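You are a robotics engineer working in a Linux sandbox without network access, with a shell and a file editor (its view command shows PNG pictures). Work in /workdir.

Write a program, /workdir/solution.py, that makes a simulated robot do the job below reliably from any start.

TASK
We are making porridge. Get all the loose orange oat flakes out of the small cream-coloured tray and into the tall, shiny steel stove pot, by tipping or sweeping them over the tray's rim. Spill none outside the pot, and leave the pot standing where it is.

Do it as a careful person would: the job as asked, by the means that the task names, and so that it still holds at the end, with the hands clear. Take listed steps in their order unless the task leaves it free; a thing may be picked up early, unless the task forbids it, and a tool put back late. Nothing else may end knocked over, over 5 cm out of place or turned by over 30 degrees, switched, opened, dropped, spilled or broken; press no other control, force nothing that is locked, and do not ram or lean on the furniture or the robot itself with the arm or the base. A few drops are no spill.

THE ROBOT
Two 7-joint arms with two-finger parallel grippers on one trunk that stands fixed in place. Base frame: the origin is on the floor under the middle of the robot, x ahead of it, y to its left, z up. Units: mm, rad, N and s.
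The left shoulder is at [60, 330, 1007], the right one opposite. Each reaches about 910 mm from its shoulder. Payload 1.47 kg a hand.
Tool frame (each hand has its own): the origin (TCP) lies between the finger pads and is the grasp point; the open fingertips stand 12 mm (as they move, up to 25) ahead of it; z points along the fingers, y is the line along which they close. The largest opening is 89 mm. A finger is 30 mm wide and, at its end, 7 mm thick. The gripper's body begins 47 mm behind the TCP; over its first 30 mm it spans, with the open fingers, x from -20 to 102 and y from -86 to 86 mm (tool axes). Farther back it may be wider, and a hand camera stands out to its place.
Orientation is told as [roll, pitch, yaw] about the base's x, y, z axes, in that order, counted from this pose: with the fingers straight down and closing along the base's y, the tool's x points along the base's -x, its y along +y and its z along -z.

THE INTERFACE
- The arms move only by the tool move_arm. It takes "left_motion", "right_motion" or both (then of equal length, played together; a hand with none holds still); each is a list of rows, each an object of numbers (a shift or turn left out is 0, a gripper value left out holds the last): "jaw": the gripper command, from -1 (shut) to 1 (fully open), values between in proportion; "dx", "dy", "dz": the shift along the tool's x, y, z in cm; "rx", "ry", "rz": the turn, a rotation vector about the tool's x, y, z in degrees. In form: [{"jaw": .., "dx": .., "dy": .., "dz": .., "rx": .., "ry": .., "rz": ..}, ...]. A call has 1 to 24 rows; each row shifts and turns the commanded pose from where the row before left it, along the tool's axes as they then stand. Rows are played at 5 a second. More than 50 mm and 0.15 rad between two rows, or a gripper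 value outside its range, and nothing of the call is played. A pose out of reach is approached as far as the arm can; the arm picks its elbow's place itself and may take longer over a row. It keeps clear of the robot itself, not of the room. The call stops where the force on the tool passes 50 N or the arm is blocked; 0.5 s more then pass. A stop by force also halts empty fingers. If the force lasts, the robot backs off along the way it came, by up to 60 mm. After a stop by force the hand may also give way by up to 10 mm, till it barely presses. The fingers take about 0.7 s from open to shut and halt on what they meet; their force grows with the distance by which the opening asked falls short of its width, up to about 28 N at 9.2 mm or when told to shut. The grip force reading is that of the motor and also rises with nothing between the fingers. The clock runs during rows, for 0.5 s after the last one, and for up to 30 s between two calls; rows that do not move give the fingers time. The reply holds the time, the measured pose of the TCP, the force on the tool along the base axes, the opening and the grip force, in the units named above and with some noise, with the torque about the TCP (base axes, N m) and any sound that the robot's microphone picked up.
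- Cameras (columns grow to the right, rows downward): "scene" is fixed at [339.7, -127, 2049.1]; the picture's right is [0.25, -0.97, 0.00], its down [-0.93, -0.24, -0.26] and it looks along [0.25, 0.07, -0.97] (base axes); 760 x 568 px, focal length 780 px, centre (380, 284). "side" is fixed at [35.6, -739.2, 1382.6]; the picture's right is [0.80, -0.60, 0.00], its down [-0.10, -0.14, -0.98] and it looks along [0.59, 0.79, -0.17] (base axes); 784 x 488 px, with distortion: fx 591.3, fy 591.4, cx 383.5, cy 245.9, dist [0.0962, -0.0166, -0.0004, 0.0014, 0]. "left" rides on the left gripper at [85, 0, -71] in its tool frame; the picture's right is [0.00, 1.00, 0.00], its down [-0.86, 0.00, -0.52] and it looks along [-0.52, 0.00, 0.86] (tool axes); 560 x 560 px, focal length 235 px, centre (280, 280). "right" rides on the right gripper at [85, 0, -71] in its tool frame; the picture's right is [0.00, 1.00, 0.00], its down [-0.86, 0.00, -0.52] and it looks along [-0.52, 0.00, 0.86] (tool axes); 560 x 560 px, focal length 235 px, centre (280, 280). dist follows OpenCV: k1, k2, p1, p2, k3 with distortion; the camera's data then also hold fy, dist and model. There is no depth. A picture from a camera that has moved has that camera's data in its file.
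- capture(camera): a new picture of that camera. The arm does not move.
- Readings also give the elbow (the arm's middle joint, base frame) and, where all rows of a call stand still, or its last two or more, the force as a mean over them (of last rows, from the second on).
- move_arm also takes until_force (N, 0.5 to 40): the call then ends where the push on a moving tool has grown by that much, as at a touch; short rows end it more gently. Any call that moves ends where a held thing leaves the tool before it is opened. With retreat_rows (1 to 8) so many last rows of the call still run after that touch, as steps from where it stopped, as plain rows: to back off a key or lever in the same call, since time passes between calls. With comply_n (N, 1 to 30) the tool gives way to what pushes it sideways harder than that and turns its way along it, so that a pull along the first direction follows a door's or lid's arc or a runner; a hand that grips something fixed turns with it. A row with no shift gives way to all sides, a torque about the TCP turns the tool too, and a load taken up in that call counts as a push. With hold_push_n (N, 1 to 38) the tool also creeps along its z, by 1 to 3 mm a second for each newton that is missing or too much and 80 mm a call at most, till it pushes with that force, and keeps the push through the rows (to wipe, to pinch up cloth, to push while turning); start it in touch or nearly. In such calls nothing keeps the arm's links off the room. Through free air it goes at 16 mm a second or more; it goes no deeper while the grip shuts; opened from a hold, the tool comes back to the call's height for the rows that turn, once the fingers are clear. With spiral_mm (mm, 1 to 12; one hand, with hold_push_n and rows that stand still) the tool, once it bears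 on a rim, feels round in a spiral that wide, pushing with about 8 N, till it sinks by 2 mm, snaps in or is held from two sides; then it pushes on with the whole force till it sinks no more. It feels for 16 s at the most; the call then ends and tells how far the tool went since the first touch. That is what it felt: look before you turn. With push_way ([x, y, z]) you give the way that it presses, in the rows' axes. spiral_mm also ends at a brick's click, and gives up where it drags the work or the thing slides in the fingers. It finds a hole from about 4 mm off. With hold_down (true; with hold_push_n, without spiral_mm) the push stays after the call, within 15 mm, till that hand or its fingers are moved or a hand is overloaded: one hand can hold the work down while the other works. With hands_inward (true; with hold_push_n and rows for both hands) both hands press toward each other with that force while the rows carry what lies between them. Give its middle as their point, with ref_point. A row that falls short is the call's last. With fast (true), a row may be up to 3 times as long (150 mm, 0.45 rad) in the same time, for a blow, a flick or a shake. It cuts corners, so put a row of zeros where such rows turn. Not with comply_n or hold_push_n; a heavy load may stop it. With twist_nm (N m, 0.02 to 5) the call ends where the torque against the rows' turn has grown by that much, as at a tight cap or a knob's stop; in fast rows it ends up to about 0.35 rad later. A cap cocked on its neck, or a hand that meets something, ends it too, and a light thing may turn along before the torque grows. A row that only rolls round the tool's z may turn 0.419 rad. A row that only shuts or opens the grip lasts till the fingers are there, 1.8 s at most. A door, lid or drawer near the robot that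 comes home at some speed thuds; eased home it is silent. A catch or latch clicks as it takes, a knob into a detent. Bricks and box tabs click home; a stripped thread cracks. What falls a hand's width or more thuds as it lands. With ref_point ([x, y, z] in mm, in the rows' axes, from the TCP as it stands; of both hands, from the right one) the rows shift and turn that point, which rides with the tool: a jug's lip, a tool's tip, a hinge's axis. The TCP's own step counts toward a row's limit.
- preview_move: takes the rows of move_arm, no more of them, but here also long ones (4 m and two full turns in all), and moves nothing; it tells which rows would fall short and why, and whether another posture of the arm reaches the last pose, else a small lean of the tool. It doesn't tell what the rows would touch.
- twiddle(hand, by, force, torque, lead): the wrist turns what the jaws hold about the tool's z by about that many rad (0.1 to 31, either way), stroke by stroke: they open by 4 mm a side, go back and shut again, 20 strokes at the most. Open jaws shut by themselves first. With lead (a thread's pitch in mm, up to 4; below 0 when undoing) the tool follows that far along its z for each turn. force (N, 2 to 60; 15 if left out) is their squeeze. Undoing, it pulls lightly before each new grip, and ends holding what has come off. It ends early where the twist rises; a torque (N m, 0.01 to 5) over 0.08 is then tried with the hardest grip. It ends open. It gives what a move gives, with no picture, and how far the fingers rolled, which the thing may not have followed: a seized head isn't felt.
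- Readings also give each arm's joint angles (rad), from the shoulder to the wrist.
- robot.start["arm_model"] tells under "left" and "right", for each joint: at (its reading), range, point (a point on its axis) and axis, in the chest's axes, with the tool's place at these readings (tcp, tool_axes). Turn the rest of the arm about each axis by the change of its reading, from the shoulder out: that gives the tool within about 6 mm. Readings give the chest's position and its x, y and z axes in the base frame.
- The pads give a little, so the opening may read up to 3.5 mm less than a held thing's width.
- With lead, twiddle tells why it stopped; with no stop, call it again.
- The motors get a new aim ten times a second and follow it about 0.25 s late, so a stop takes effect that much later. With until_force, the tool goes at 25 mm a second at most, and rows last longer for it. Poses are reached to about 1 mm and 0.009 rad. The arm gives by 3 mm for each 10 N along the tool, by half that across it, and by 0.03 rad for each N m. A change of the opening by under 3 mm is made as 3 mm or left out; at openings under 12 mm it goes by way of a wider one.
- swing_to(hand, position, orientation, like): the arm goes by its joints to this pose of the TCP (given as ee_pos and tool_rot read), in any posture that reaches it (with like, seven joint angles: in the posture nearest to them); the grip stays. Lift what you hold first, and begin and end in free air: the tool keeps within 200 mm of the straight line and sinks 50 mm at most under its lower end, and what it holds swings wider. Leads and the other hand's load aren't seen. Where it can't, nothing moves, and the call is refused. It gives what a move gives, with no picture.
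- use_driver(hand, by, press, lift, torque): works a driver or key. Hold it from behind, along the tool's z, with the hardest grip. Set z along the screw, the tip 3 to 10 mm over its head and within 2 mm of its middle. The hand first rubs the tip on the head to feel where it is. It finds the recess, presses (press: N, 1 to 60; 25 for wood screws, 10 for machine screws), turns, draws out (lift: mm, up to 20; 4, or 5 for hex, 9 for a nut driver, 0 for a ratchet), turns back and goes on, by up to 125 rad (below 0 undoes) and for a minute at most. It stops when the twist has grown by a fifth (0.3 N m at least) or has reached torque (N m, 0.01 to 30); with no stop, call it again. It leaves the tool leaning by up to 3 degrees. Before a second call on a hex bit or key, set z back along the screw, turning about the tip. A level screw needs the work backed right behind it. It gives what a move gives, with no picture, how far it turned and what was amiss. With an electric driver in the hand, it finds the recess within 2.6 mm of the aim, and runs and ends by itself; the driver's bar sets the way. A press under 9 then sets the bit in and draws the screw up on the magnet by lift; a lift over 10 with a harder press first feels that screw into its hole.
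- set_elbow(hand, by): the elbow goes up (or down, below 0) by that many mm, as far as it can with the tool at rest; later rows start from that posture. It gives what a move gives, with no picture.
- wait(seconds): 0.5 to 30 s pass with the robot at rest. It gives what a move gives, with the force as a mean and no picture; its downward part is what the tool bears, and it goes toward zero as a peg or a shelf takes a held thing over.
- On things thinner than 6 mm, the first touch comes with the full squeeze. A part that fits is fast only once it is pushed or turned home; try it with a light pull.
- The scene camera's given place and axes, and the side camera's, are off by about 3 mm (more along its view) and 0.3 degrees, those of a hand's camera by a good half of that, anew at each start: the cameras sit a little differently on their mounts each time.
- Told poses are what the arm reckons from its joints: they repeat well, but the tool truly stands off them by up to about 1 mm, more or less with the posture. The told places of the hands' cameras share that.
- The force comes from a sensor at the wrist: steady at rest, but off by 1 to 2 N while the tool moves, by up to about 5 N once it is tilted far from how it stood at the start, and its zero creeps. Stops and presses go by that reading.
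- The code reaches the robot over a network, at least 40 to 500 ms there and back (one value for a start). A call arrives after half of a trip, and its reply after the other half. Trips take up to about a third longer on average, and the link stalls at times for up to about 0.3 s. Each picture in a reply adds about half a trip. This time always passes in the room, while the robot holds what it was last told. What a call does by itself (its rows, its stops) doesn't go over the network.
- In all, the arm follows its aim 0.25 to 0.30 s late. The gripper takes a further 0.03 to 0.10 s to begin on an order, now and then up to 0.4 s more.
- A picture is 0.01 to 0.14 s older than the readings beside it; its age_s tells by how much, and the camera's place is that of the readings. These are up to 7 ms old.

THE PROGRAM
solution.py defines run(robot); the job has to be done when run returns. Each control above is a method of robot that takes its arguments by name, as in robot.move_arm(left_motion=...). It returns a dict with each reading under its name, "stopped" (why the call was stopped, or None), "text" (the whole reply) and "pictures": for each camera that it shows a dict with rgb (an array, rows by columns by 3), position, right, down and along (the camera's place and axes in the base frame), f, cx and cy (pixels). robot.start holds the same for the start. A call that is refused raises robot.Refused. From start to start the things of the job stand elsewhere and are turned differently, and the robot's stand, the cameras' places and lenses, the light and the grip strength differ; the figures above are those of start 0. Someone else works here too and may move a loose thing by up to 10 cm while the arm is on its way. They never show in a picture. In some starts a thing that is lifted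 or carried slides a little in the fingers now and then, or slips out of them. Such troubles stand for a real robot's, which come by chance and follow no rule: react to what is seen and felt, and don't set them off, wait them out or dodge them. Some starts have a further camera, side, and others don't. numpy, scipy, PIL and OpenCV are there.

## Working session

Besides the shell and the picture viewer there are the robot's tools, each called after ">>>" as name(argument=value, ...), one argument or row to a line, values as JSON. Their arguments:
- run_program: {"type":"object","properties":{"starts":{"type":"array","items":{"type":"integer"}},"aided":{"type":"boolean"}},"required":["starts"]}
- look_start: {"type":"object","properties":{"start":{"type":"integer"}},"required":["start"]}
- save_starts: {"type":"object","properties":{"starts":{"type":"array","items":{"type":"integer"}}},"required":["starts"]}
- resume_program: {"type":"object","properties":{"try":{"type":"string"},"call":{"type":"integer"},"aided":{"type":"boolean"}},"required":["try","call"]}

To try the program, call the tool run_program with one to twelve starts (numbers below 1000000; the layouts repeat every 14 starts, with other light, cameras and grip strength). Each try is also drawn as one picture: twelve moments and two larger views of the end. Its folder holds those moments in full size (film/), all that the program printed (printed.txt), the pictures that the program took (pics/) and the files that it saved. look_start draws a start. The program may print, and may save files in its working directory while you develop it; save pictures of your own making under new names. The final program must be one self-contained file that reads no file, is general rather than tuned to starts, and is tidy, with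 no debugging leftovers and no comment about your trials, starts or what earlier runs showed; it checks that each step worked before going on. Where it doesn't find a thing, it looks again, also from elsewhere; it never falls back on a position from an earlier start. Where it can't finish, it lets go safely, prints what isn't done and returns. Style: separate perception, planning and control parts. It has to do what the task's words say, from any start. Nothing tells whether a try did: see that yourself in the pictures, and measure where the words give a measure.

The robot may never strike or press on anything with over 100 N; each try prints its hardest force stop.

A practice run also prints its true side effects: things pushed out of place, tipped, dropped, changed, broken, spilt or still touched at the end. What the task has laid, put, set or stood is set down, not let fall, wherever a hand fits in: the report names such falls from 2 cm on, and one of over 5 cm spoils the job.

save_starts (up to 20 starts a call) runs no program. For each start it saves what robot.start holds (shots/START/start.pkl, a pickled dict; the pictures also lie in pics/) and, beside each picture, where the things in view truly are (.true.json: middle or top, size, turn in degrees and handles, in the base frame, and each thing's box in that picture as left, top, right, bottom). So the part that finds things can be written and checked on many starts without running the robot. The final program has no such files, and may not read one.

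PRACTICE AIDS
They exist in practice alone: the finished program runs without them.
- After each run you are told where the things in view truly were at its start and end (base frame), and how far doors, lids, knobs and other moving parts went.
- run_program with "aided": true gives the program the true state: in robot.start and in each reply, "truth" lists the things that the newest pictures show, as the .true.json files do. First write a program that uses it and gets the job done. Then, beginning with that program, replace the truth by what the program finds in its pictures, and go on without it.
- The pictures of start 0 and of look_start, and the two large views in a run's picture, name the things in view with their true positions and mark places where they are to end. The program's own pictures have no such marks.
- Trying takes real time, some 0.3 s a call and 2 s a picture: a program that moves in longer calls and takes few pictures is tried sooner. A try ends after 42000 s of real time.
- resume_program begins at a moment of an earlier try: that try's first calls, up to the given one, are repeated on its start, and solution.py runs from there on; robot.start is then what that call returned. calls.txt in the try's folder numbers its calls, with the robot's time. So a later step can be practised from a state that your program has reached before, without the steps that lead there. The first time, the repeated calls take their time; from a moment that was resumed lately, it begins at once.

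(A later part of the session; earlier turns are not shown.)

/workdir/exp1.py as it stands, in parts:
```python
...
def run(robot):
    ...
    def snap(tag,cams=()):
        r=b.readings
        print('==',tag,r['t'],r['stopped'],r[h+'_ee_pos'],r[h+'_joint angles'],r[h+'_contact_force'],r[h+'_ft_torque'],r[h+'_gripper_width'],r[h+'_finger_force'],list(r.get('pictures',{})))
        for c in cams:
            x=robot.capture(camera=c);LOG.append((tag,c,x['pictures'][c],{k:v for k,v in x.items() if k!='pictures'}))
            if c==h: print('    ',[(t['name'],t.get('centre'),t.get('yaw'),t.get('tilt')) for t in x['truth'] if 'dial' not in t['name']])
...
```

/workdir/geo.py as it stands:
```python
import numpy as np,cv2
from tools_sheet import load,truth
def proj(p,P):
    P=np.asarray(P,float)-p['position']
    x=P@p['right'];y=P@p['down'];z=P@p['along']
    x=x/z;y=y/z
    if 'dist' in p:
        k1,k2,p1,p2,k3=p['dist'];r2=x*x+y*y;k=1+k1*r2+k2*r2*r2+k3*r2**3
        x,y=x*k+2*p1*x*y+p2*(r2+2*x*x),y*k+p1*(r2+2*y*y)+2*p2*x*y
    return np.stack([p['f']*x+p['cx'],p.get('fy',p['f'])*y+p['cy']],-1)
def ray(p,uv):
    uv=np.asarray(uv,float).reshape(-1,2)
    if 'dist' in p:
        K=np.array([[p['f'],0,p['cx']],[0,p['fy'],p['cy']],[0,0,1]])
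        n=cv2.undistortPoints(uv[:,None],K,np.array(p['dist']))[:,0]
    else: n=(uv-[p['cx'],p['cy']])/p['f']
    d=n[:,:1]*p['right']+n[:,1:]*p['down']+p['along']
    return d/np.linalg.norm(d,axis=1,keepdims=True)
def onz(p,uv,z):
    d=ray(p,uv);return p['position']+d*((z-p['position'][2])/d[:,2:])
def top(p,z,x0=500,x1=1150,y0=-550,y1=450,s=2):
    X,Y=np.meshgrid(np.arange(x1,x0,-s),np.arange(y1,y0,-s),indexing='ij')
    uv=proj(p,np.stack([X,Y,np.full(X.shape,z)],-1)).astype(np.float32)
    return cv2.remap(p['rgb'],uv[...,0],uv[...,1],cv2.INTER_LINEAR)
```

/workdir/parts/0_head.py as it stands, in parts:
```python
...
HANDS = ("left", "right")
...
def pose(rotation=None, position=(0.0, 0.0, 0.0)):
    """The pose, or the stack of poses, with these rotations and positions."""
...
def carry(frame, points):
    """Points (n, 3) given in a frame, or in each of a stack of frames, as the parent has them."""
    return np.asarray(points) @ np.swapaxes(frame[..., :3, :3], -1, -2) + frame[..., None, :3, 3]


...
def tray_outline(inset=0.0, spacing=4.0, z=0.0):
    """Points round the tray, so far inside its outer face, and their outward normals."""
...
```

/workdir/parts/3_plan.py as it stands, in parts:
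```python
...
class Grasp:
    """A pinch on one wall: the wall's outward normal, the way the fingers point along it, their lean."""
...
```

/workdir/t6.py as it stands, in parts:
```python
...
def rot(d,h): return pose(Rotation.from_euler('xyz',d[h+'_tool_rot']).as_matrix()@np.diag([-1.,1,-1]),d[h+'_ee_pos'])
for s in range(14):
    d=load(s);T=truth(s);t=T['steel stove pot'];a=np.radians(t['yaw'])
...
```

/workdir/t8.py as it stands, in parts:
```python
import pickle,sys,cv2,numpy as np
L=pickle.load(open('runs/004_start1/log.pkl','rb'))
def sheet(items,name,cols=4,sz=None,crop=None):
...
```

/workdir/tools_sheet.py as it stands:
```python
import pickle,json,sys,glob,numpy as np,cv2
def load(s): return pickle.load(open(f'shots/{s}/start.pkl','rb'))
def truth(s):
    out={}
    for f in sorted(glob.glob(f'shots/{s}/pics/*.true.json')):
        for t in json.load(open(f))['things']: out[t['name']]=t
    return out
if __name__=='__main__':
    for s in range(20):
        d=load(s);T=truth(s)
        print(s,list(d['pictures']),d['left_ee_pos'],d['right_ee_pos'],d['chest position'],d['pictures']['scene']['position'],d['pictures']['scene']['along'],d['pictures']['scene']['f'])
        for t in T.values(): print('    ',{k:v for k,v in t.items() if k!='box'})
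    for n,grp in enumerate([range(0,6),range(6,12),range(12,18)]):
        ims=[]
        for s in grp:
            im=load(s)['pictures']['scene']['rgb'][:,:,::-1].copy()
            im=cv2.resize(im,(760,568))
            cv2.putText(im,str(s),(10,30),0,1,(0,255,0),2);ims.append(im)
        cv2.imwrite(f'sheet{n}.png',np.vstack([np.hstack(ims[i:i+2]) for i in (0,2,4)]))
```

View /workdir/v.png

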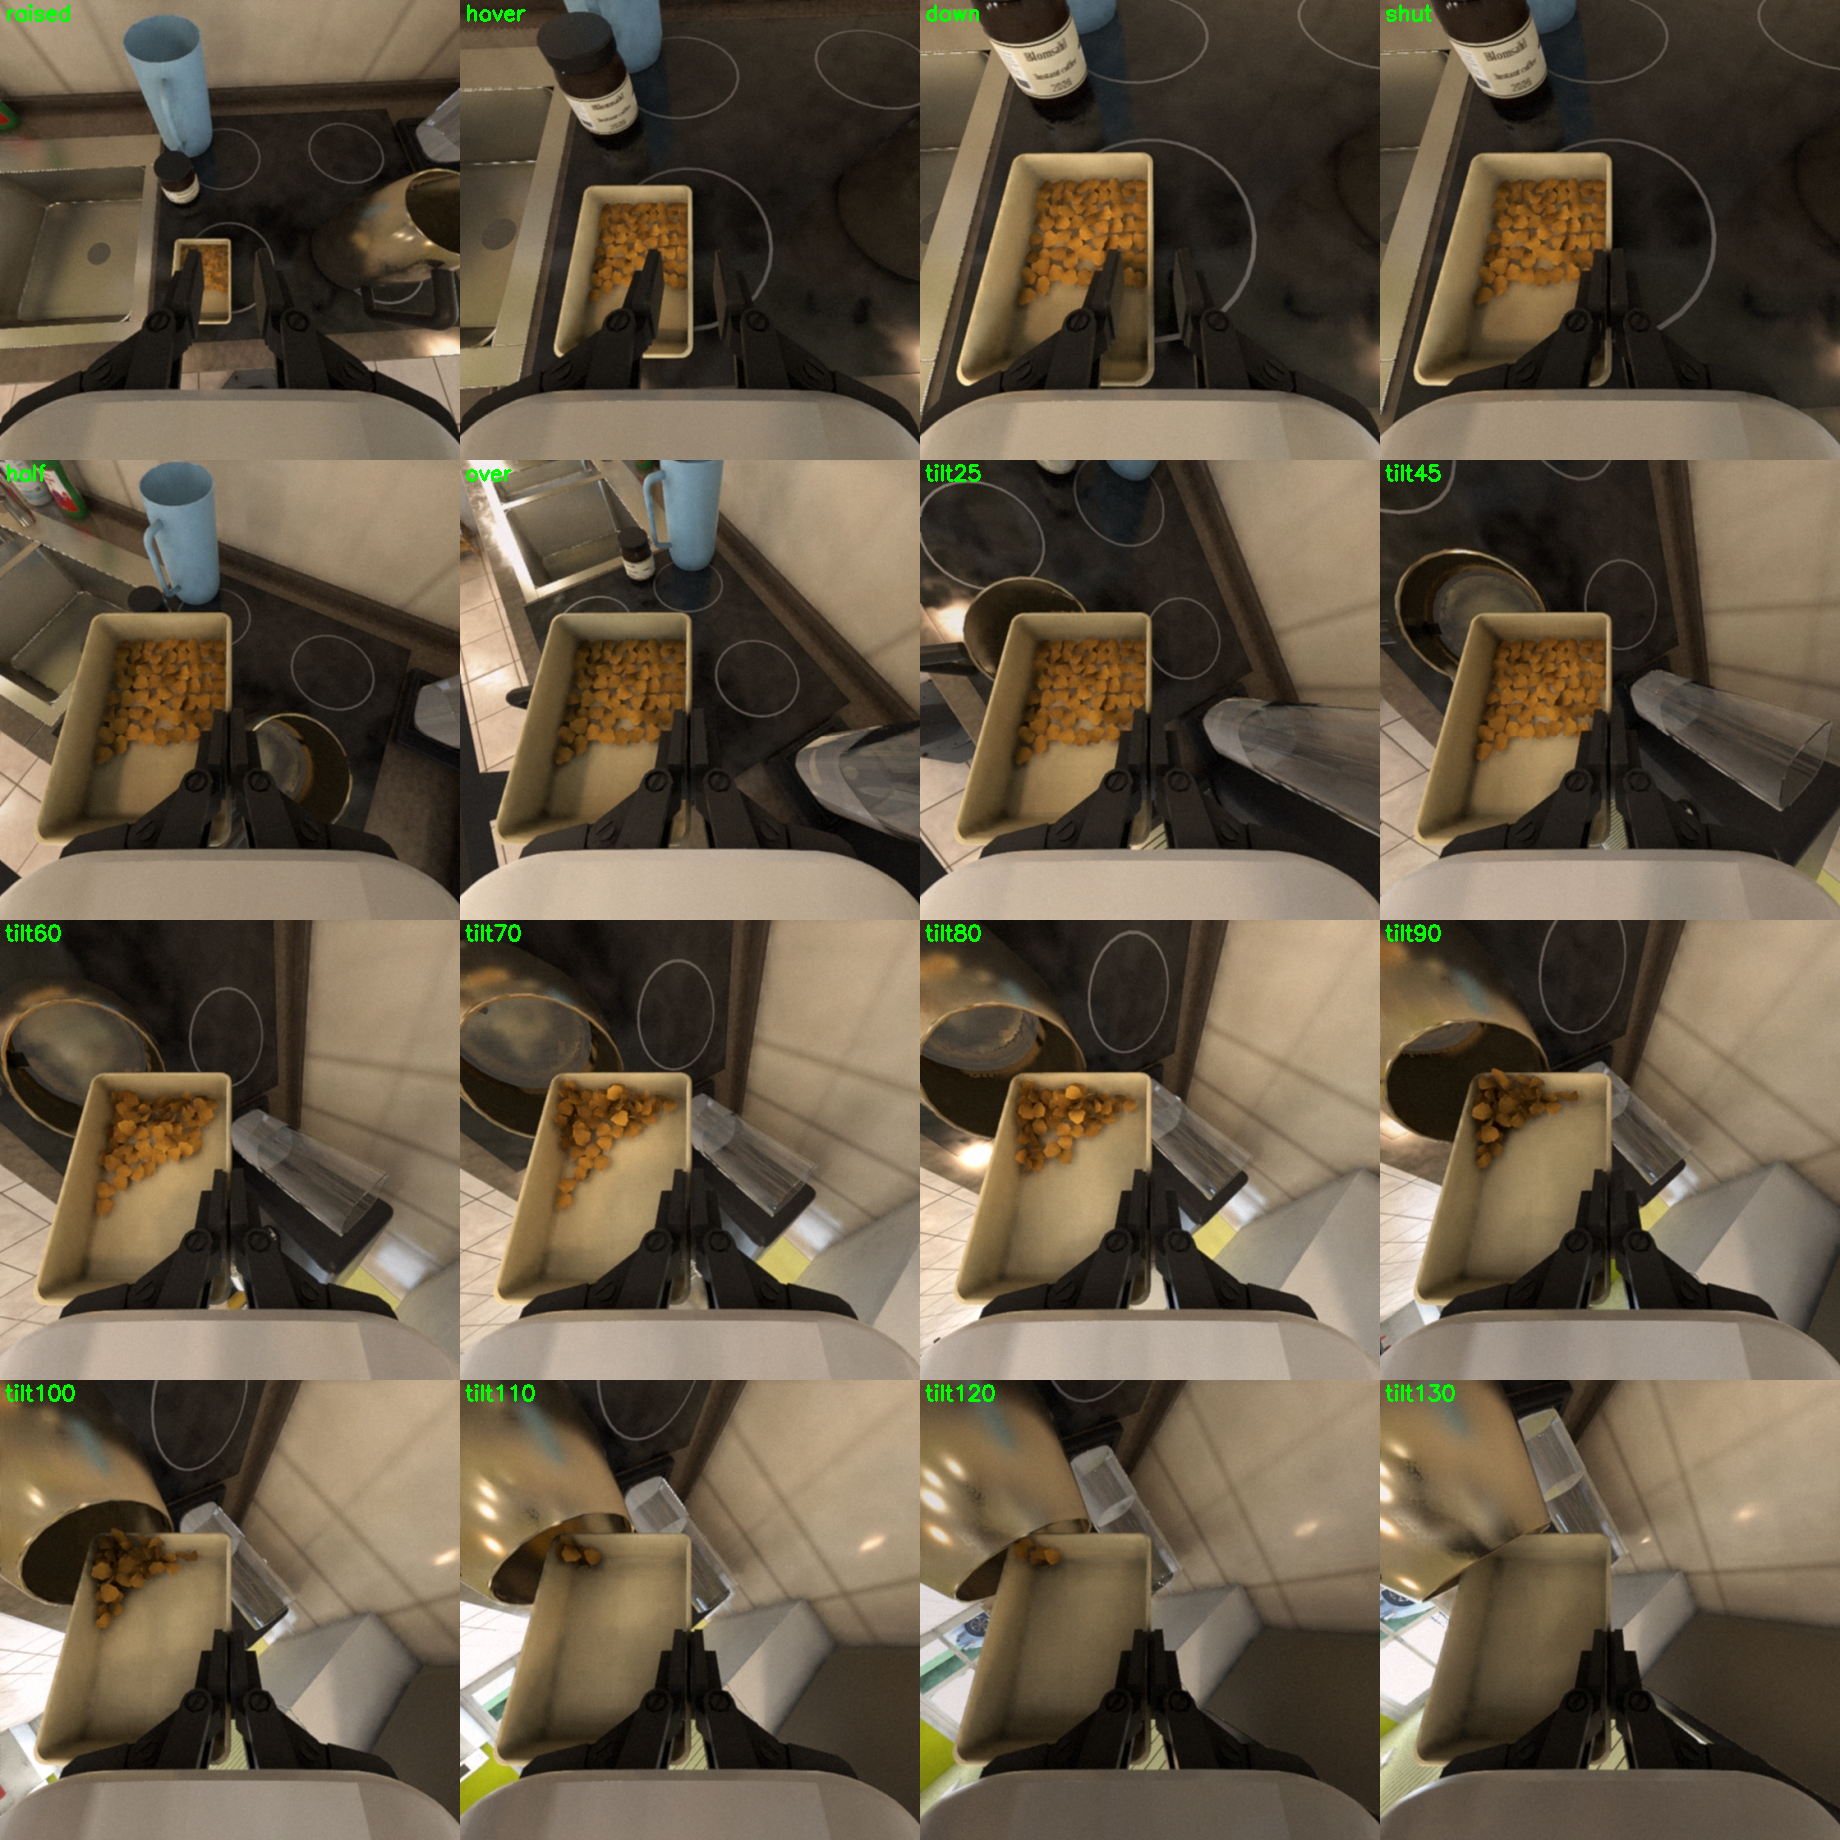

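View /workdir/v2.png

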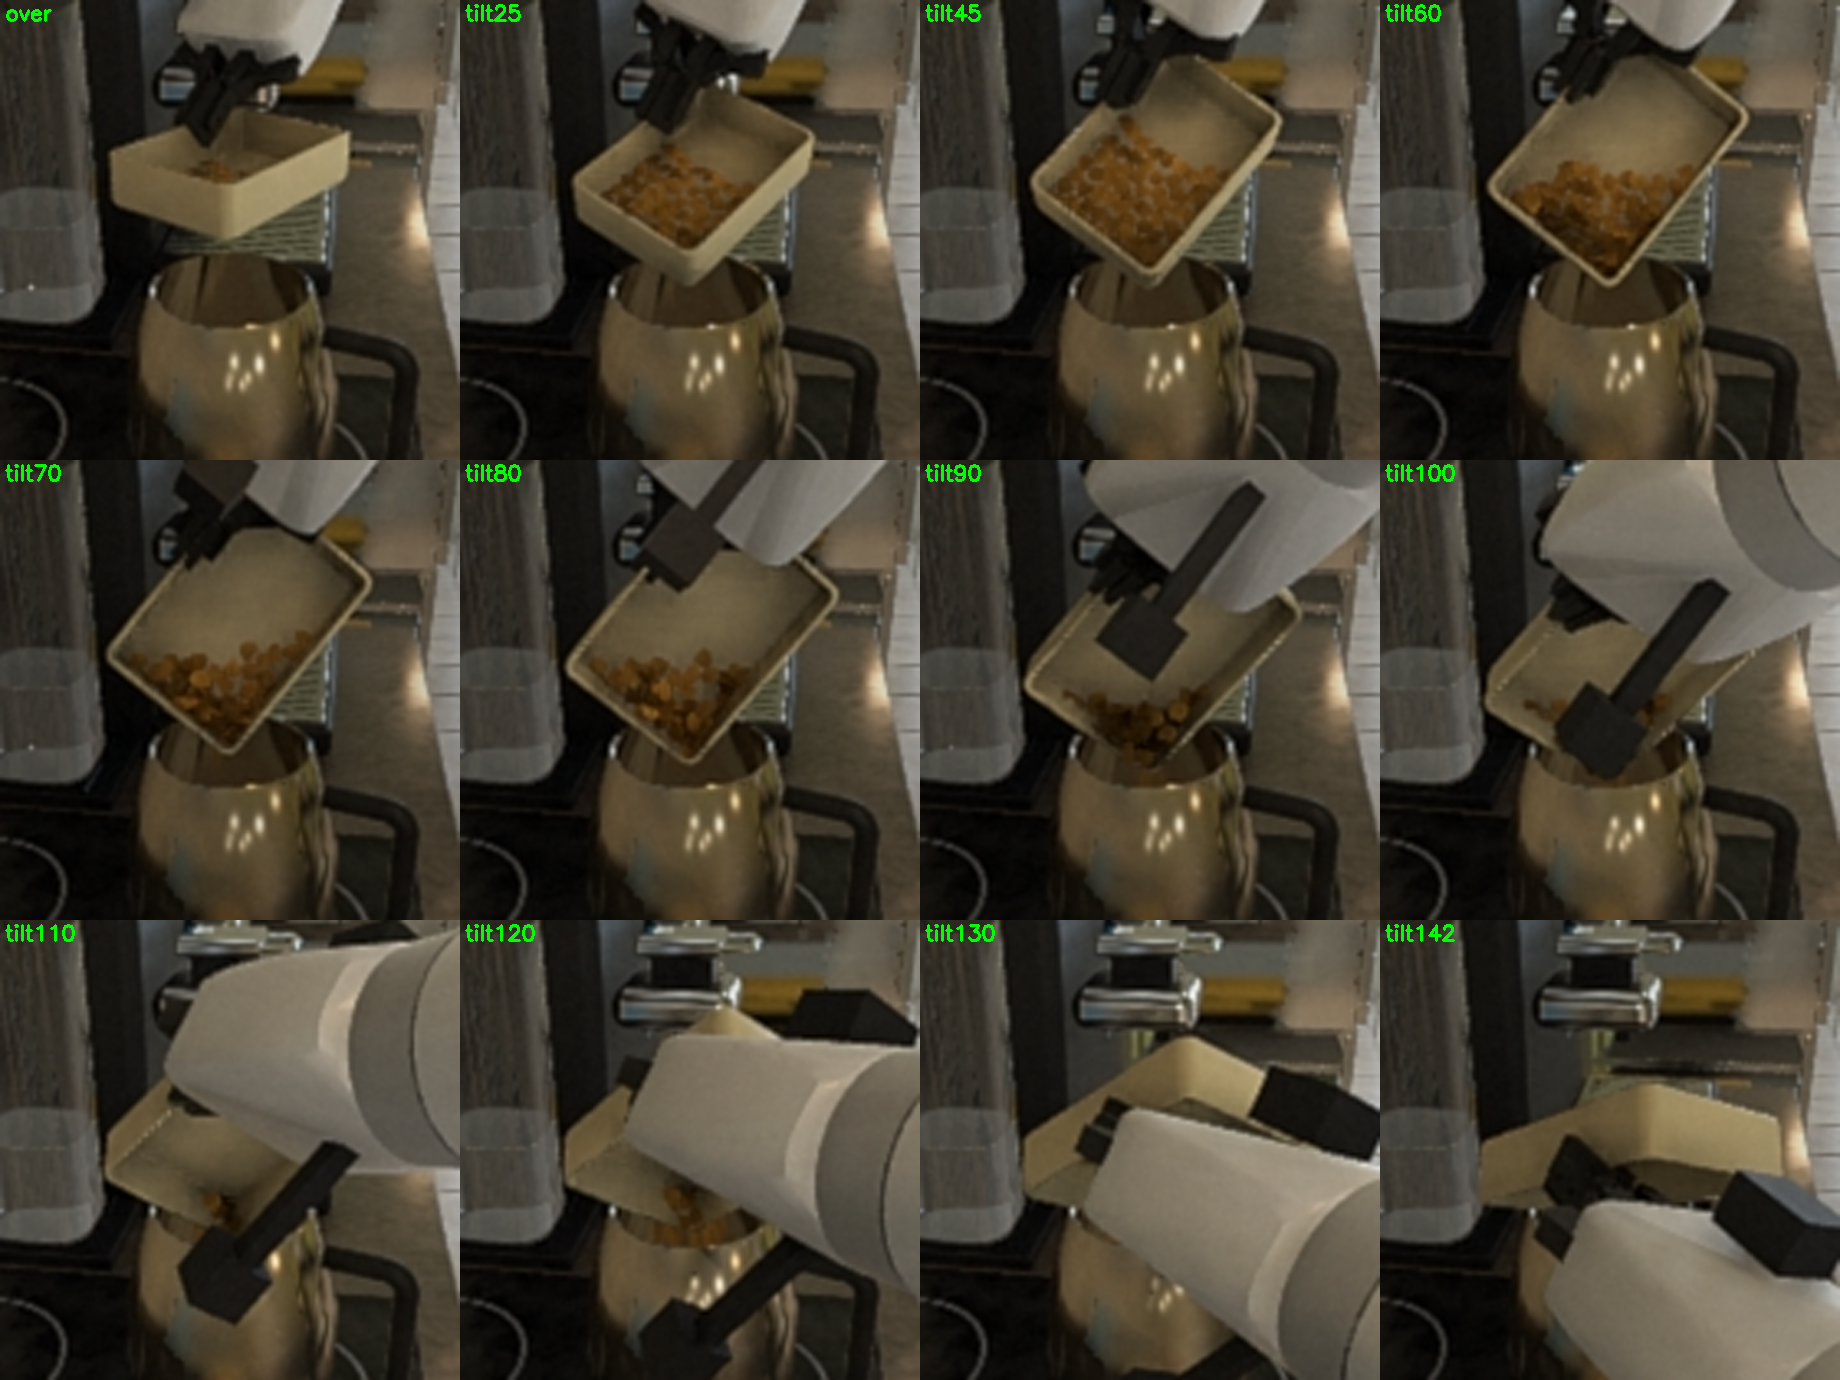

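```bash
cd /workdir; cat > t9.py <<'E'
exec(open('t6.py').read().split('for s in range')[0])
import geo
for s in range(20):
    d=load(s)
    print(s,{c:('dist' in p,p['rgb'].shape[:2],p['f']) for c,p in d['pictures'].items() if c!='side'}) if s<4 or any('dist' in d['pictures'][c] for c in('scene','left','right')) else 0
L=pickle.load(open('runs/004_start1/log.pkl','rb'))
a=np.radians(164);pot=np.r_[np.array([651,-119])-25.5*np.array([np.cos(a),np.sin(a)]),1094]
rows=[]
for tag,c,p,r in L:
    if c=='right' and tag in('half','tilt25','tilt45','tilt60','tilt70','tilt80','tilt90','tilt100'):
        A,Rr=np.meshgrid(np.linspace(0,2*np.pi,900),np.arange(37,61,.25))
        uv=geo.proj(p,pot+np.stack([Rr*np.cos(A),Rr*np.sin(A),0*A],-1)).astype(np.float32)
        im=cv2.remap(p['rgb'],uv[...,0],uv[...,1],cv2.INTER_CUBIC)[:,:,::-1].copy();im=(255*(im/255.)**.7).astype(np.uint8)
        im[48,::12]=(0,255,0);cv2.putText(im,tag,(0,14),0,.5,(0,255,0));rows.append(im)
g=Grasp(np.array([0,1.,0]),np.array([-1.,0,0]),np.radians(50)).tool
rows2=[]
P,N=tray_outline(spacing=.52)
for tag,c,p,r in L:
    if c=='right' and tag in('shut','over','tilt45','tilt60','tilt80','tilt100','tilt120','tilt142'):
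        T=rot(r,'right')@np.linalg.inv(g)
        Q=P[None]+N[None]*np.arange(-14,10,.25)[:,None,None]
        uv=geo.proj(p,carry(T,Q)).astype(np.float32)
        im=cv2.remap(p['rgb'],uv[...,0],uv[...,1],cv2.INTER_CUBIC)[:,:,::-1].copy();im=cv2.resize(im,(900,96))
        im[56,::12]=(0,255,0);cv2.putText(im,tag,(0,14),0,.5,(0,255,0));rows2.append(im)
cv2.imwrite('v.png',np.hstack([np.vstack(rows),np.vstack(rows2)]))
E
python3 t9.py
```

```text
0 {'scene': (False, (568, 760), 780.3), 'right': (False, (560, 560), 235.0), 'left': (False, (560, 560), 235.0)}
1 {'scene': (False, (568, 760), 693.7), 'right': (False, (560, 560), 235.0), 'left': (False, (560, 560), 235.0)}
2 {'scene': (False, (568, 760), 560.4), 'right': (False, (560, 560), 235.0), 'left': (False, (560, 560), 235.0)}
3 {'scene': (False, (568, 760), 749.2), 'right': (False, (560, 560), 235.0), 'left': (False, (560, 560), 235.0)}Traceback (most recent call last):
  File "/workdir/t9.py", line 20, in <module>
    T=rot(r,'right')@np.linalg.inv(g)
      ~~~^^^^^^^^^^^
  File "<string>", line 5, in rot
KeyError: 'right_tool_rot'
```

View /workdir/v.png

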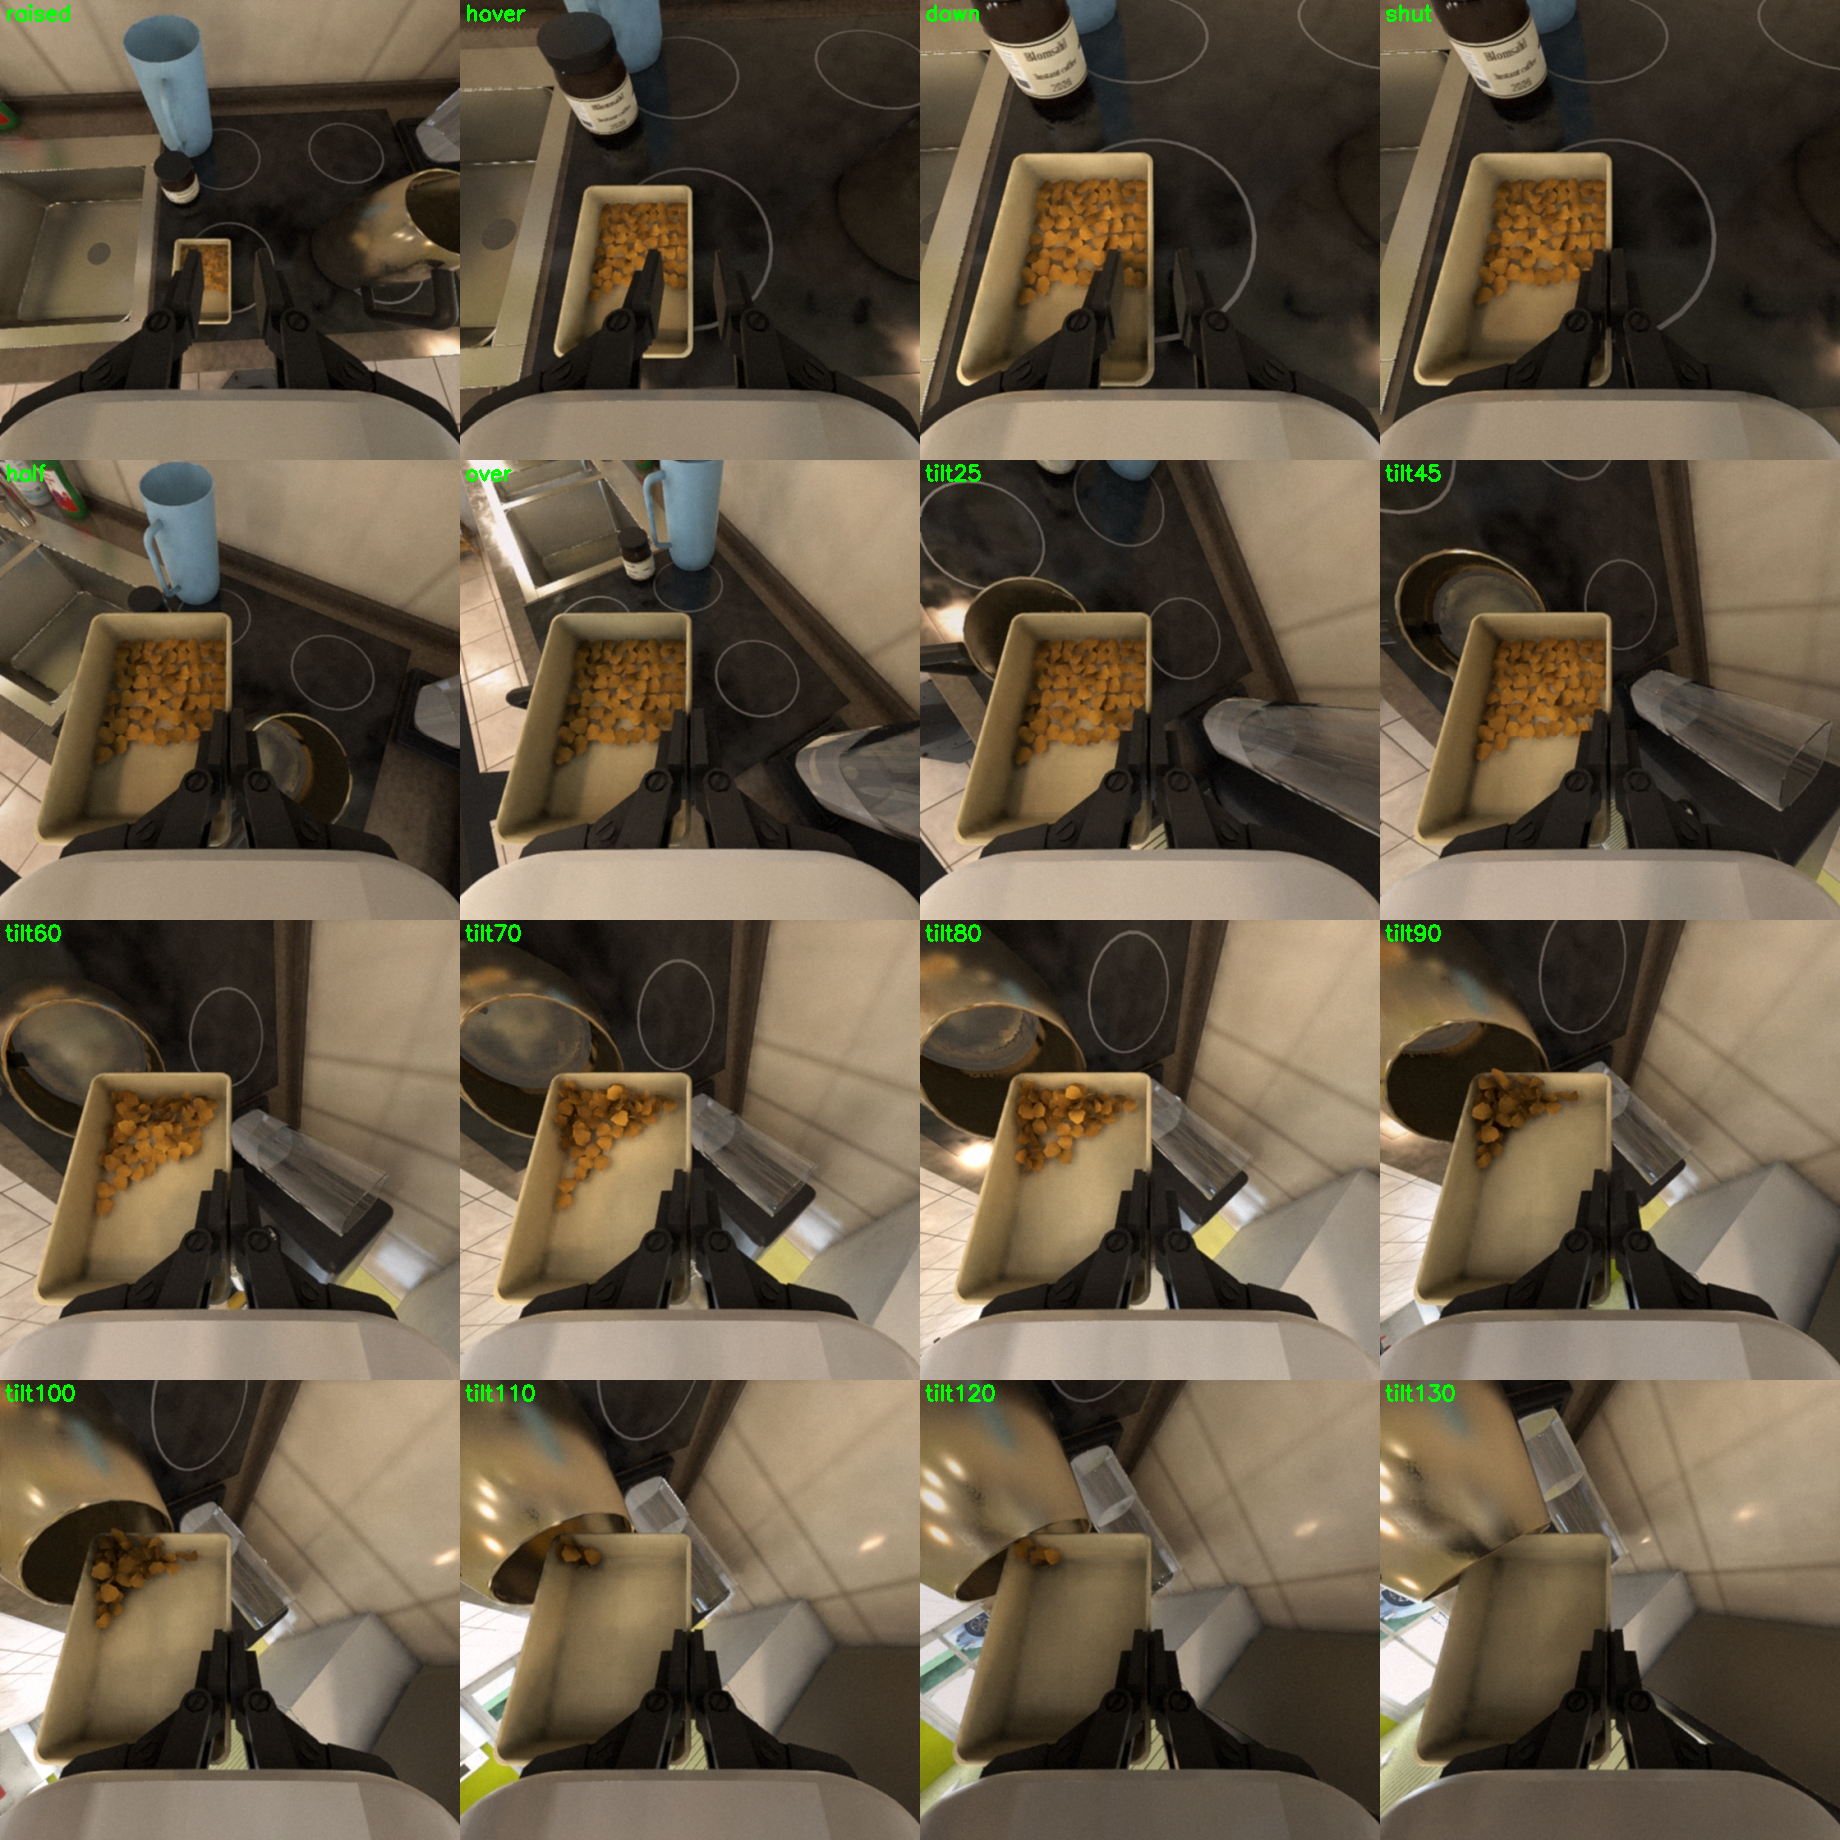

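```bash
cd /workdir; python3 - <<'E'
exec(open('t6.py').read().split('for s in range')[0])
L=pickle.load(open('runs/004_start1/log.pkl','rb'))
print({k:v for k,v in L[3][3].items() if k!='truth'});print({k:v for k,v in L[3][2].items() if k!='rgb'})
for s in range(8):
  d=load(s)
  for h in HANDS:
    p=d['pictures'][h];C=pose(np.c_[p['right'],p['down'],p['along']],p['position'])
    M=np.linalg.inv(rot(d,h))@C;print(s,h,M[:3,3].round(1),M[:3,2].round(4),M[:3,0].round(4))
E
sed -i "s/T=rot(r,'right')@np.linalg.inv(g)/T=pose(np.c_[p['right'],p['down'],p['along']],p['position'])@np.linalg.inv(pose(np.array([[0,1,0],[-0.8561,0,-0.5167],[-0.5167,0,0.8561]]).T,[85,0,-71]))@np.linalg.inv(g)/" t9.py; python3 t9.py >/dev/null
```

```text
{'stopped': None, 'text': 'taken', 'taken': ''}
{'position': array([ 603.2,  111.8, 1057.2]), 'right': array([-0.0538, -0.9986, -0.0066]), 'down': array([-0.945 ,  0.0531, -0.3229]), 'along': array([ 0.3228, -0.0111, -0.9464]), 'f': 235.0, 'cx': 280.0, 'cy': 280.0, 'age_s': 0.021}
0 left [ 84.4   0.4 -71.3] [-5.167e-01  6.000e-04  8.561e-01] [ 5.e-04  1.e+00 -4.e-04]
0 right [ 85.9  -0.8 -71.2] [-0.5169  0.0017  0.8561] [ 0.001   1.     -0.0014]
1 left [ 85.7  -0.5 -70.7] [-5.179e-01 -6.000e-04  8.554e-01] [-1.5e-03  1.0e+00 -2.0e-04]
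1 right [ 84.8   0.7 -71.1] [-5.177e-01 -8.000e-04  8.556e-01] [-5.e-04  1.e+00  6.e-04]
2 left [ 85.3   0.7 -71. ] [-0.5167 -0.0016  0.8562] [-0.0014  1.      0.001 ]
2 right [ 84.3  -0.8 -71. ] [-5.171e-01 -1.000e-04  8.559e-01] [-3.e-04  1.e+00 -1.e-04]
3 left [ 85.3  -0.8 -71. ] [-0.5156 -0.0011  0.8568] [0.0014 1.     0.0021]
3 right [ 85.3   0.5 -71.1] [-0.5173 -0.0012  0.8558] [5.0e-04 1.0e+00 1.6e-03]
4 left [ 85.3  -0.6 -71.1] [-0.5158  0.0014  0.8568] [ 1.2e-03  1.0e+00 -8.0e-04]
4 right [ 85.3   1.1 -71.2] [-0.5157  0.0013  0.8568] [ 1.3e-03  1.0e+00 -9.0e-04]
5 left [ 85.1  -0.1 -70.9] [-5.162e-01  4.000e-04  8.565e-01] [ 3.e-04  1.e+00 -3.e-04]
5 right [ 85.1   0.6 -71.1] [-5.158e-01  4.000e-04  8.567e-01] [-6.e-04  1.e+00 -7.e-04]
6 left [ 84.5   0.1 -71. ] [-5.173e-01 -3.000e-04  8.558e-01] [-7.e-04  1.e+00 -2.e-04]
6 right [ 85.9  -0.7 -70.9] [-0.5176  0.0013  0.8556] [-5.0e-04  1.0e+00 -1.7e-03]
7 left [ 85.3   0.7 -71.2] [-5.185e-01 -1.000e-04  8.551e-01] [1.1e-03 1.0e+00 8.0e-04]
7 right [ 84.5  -0.  -71.1] [-5.194e-01  5.000e-04  8.546e-01] [0.001 1.    0.   ]
```

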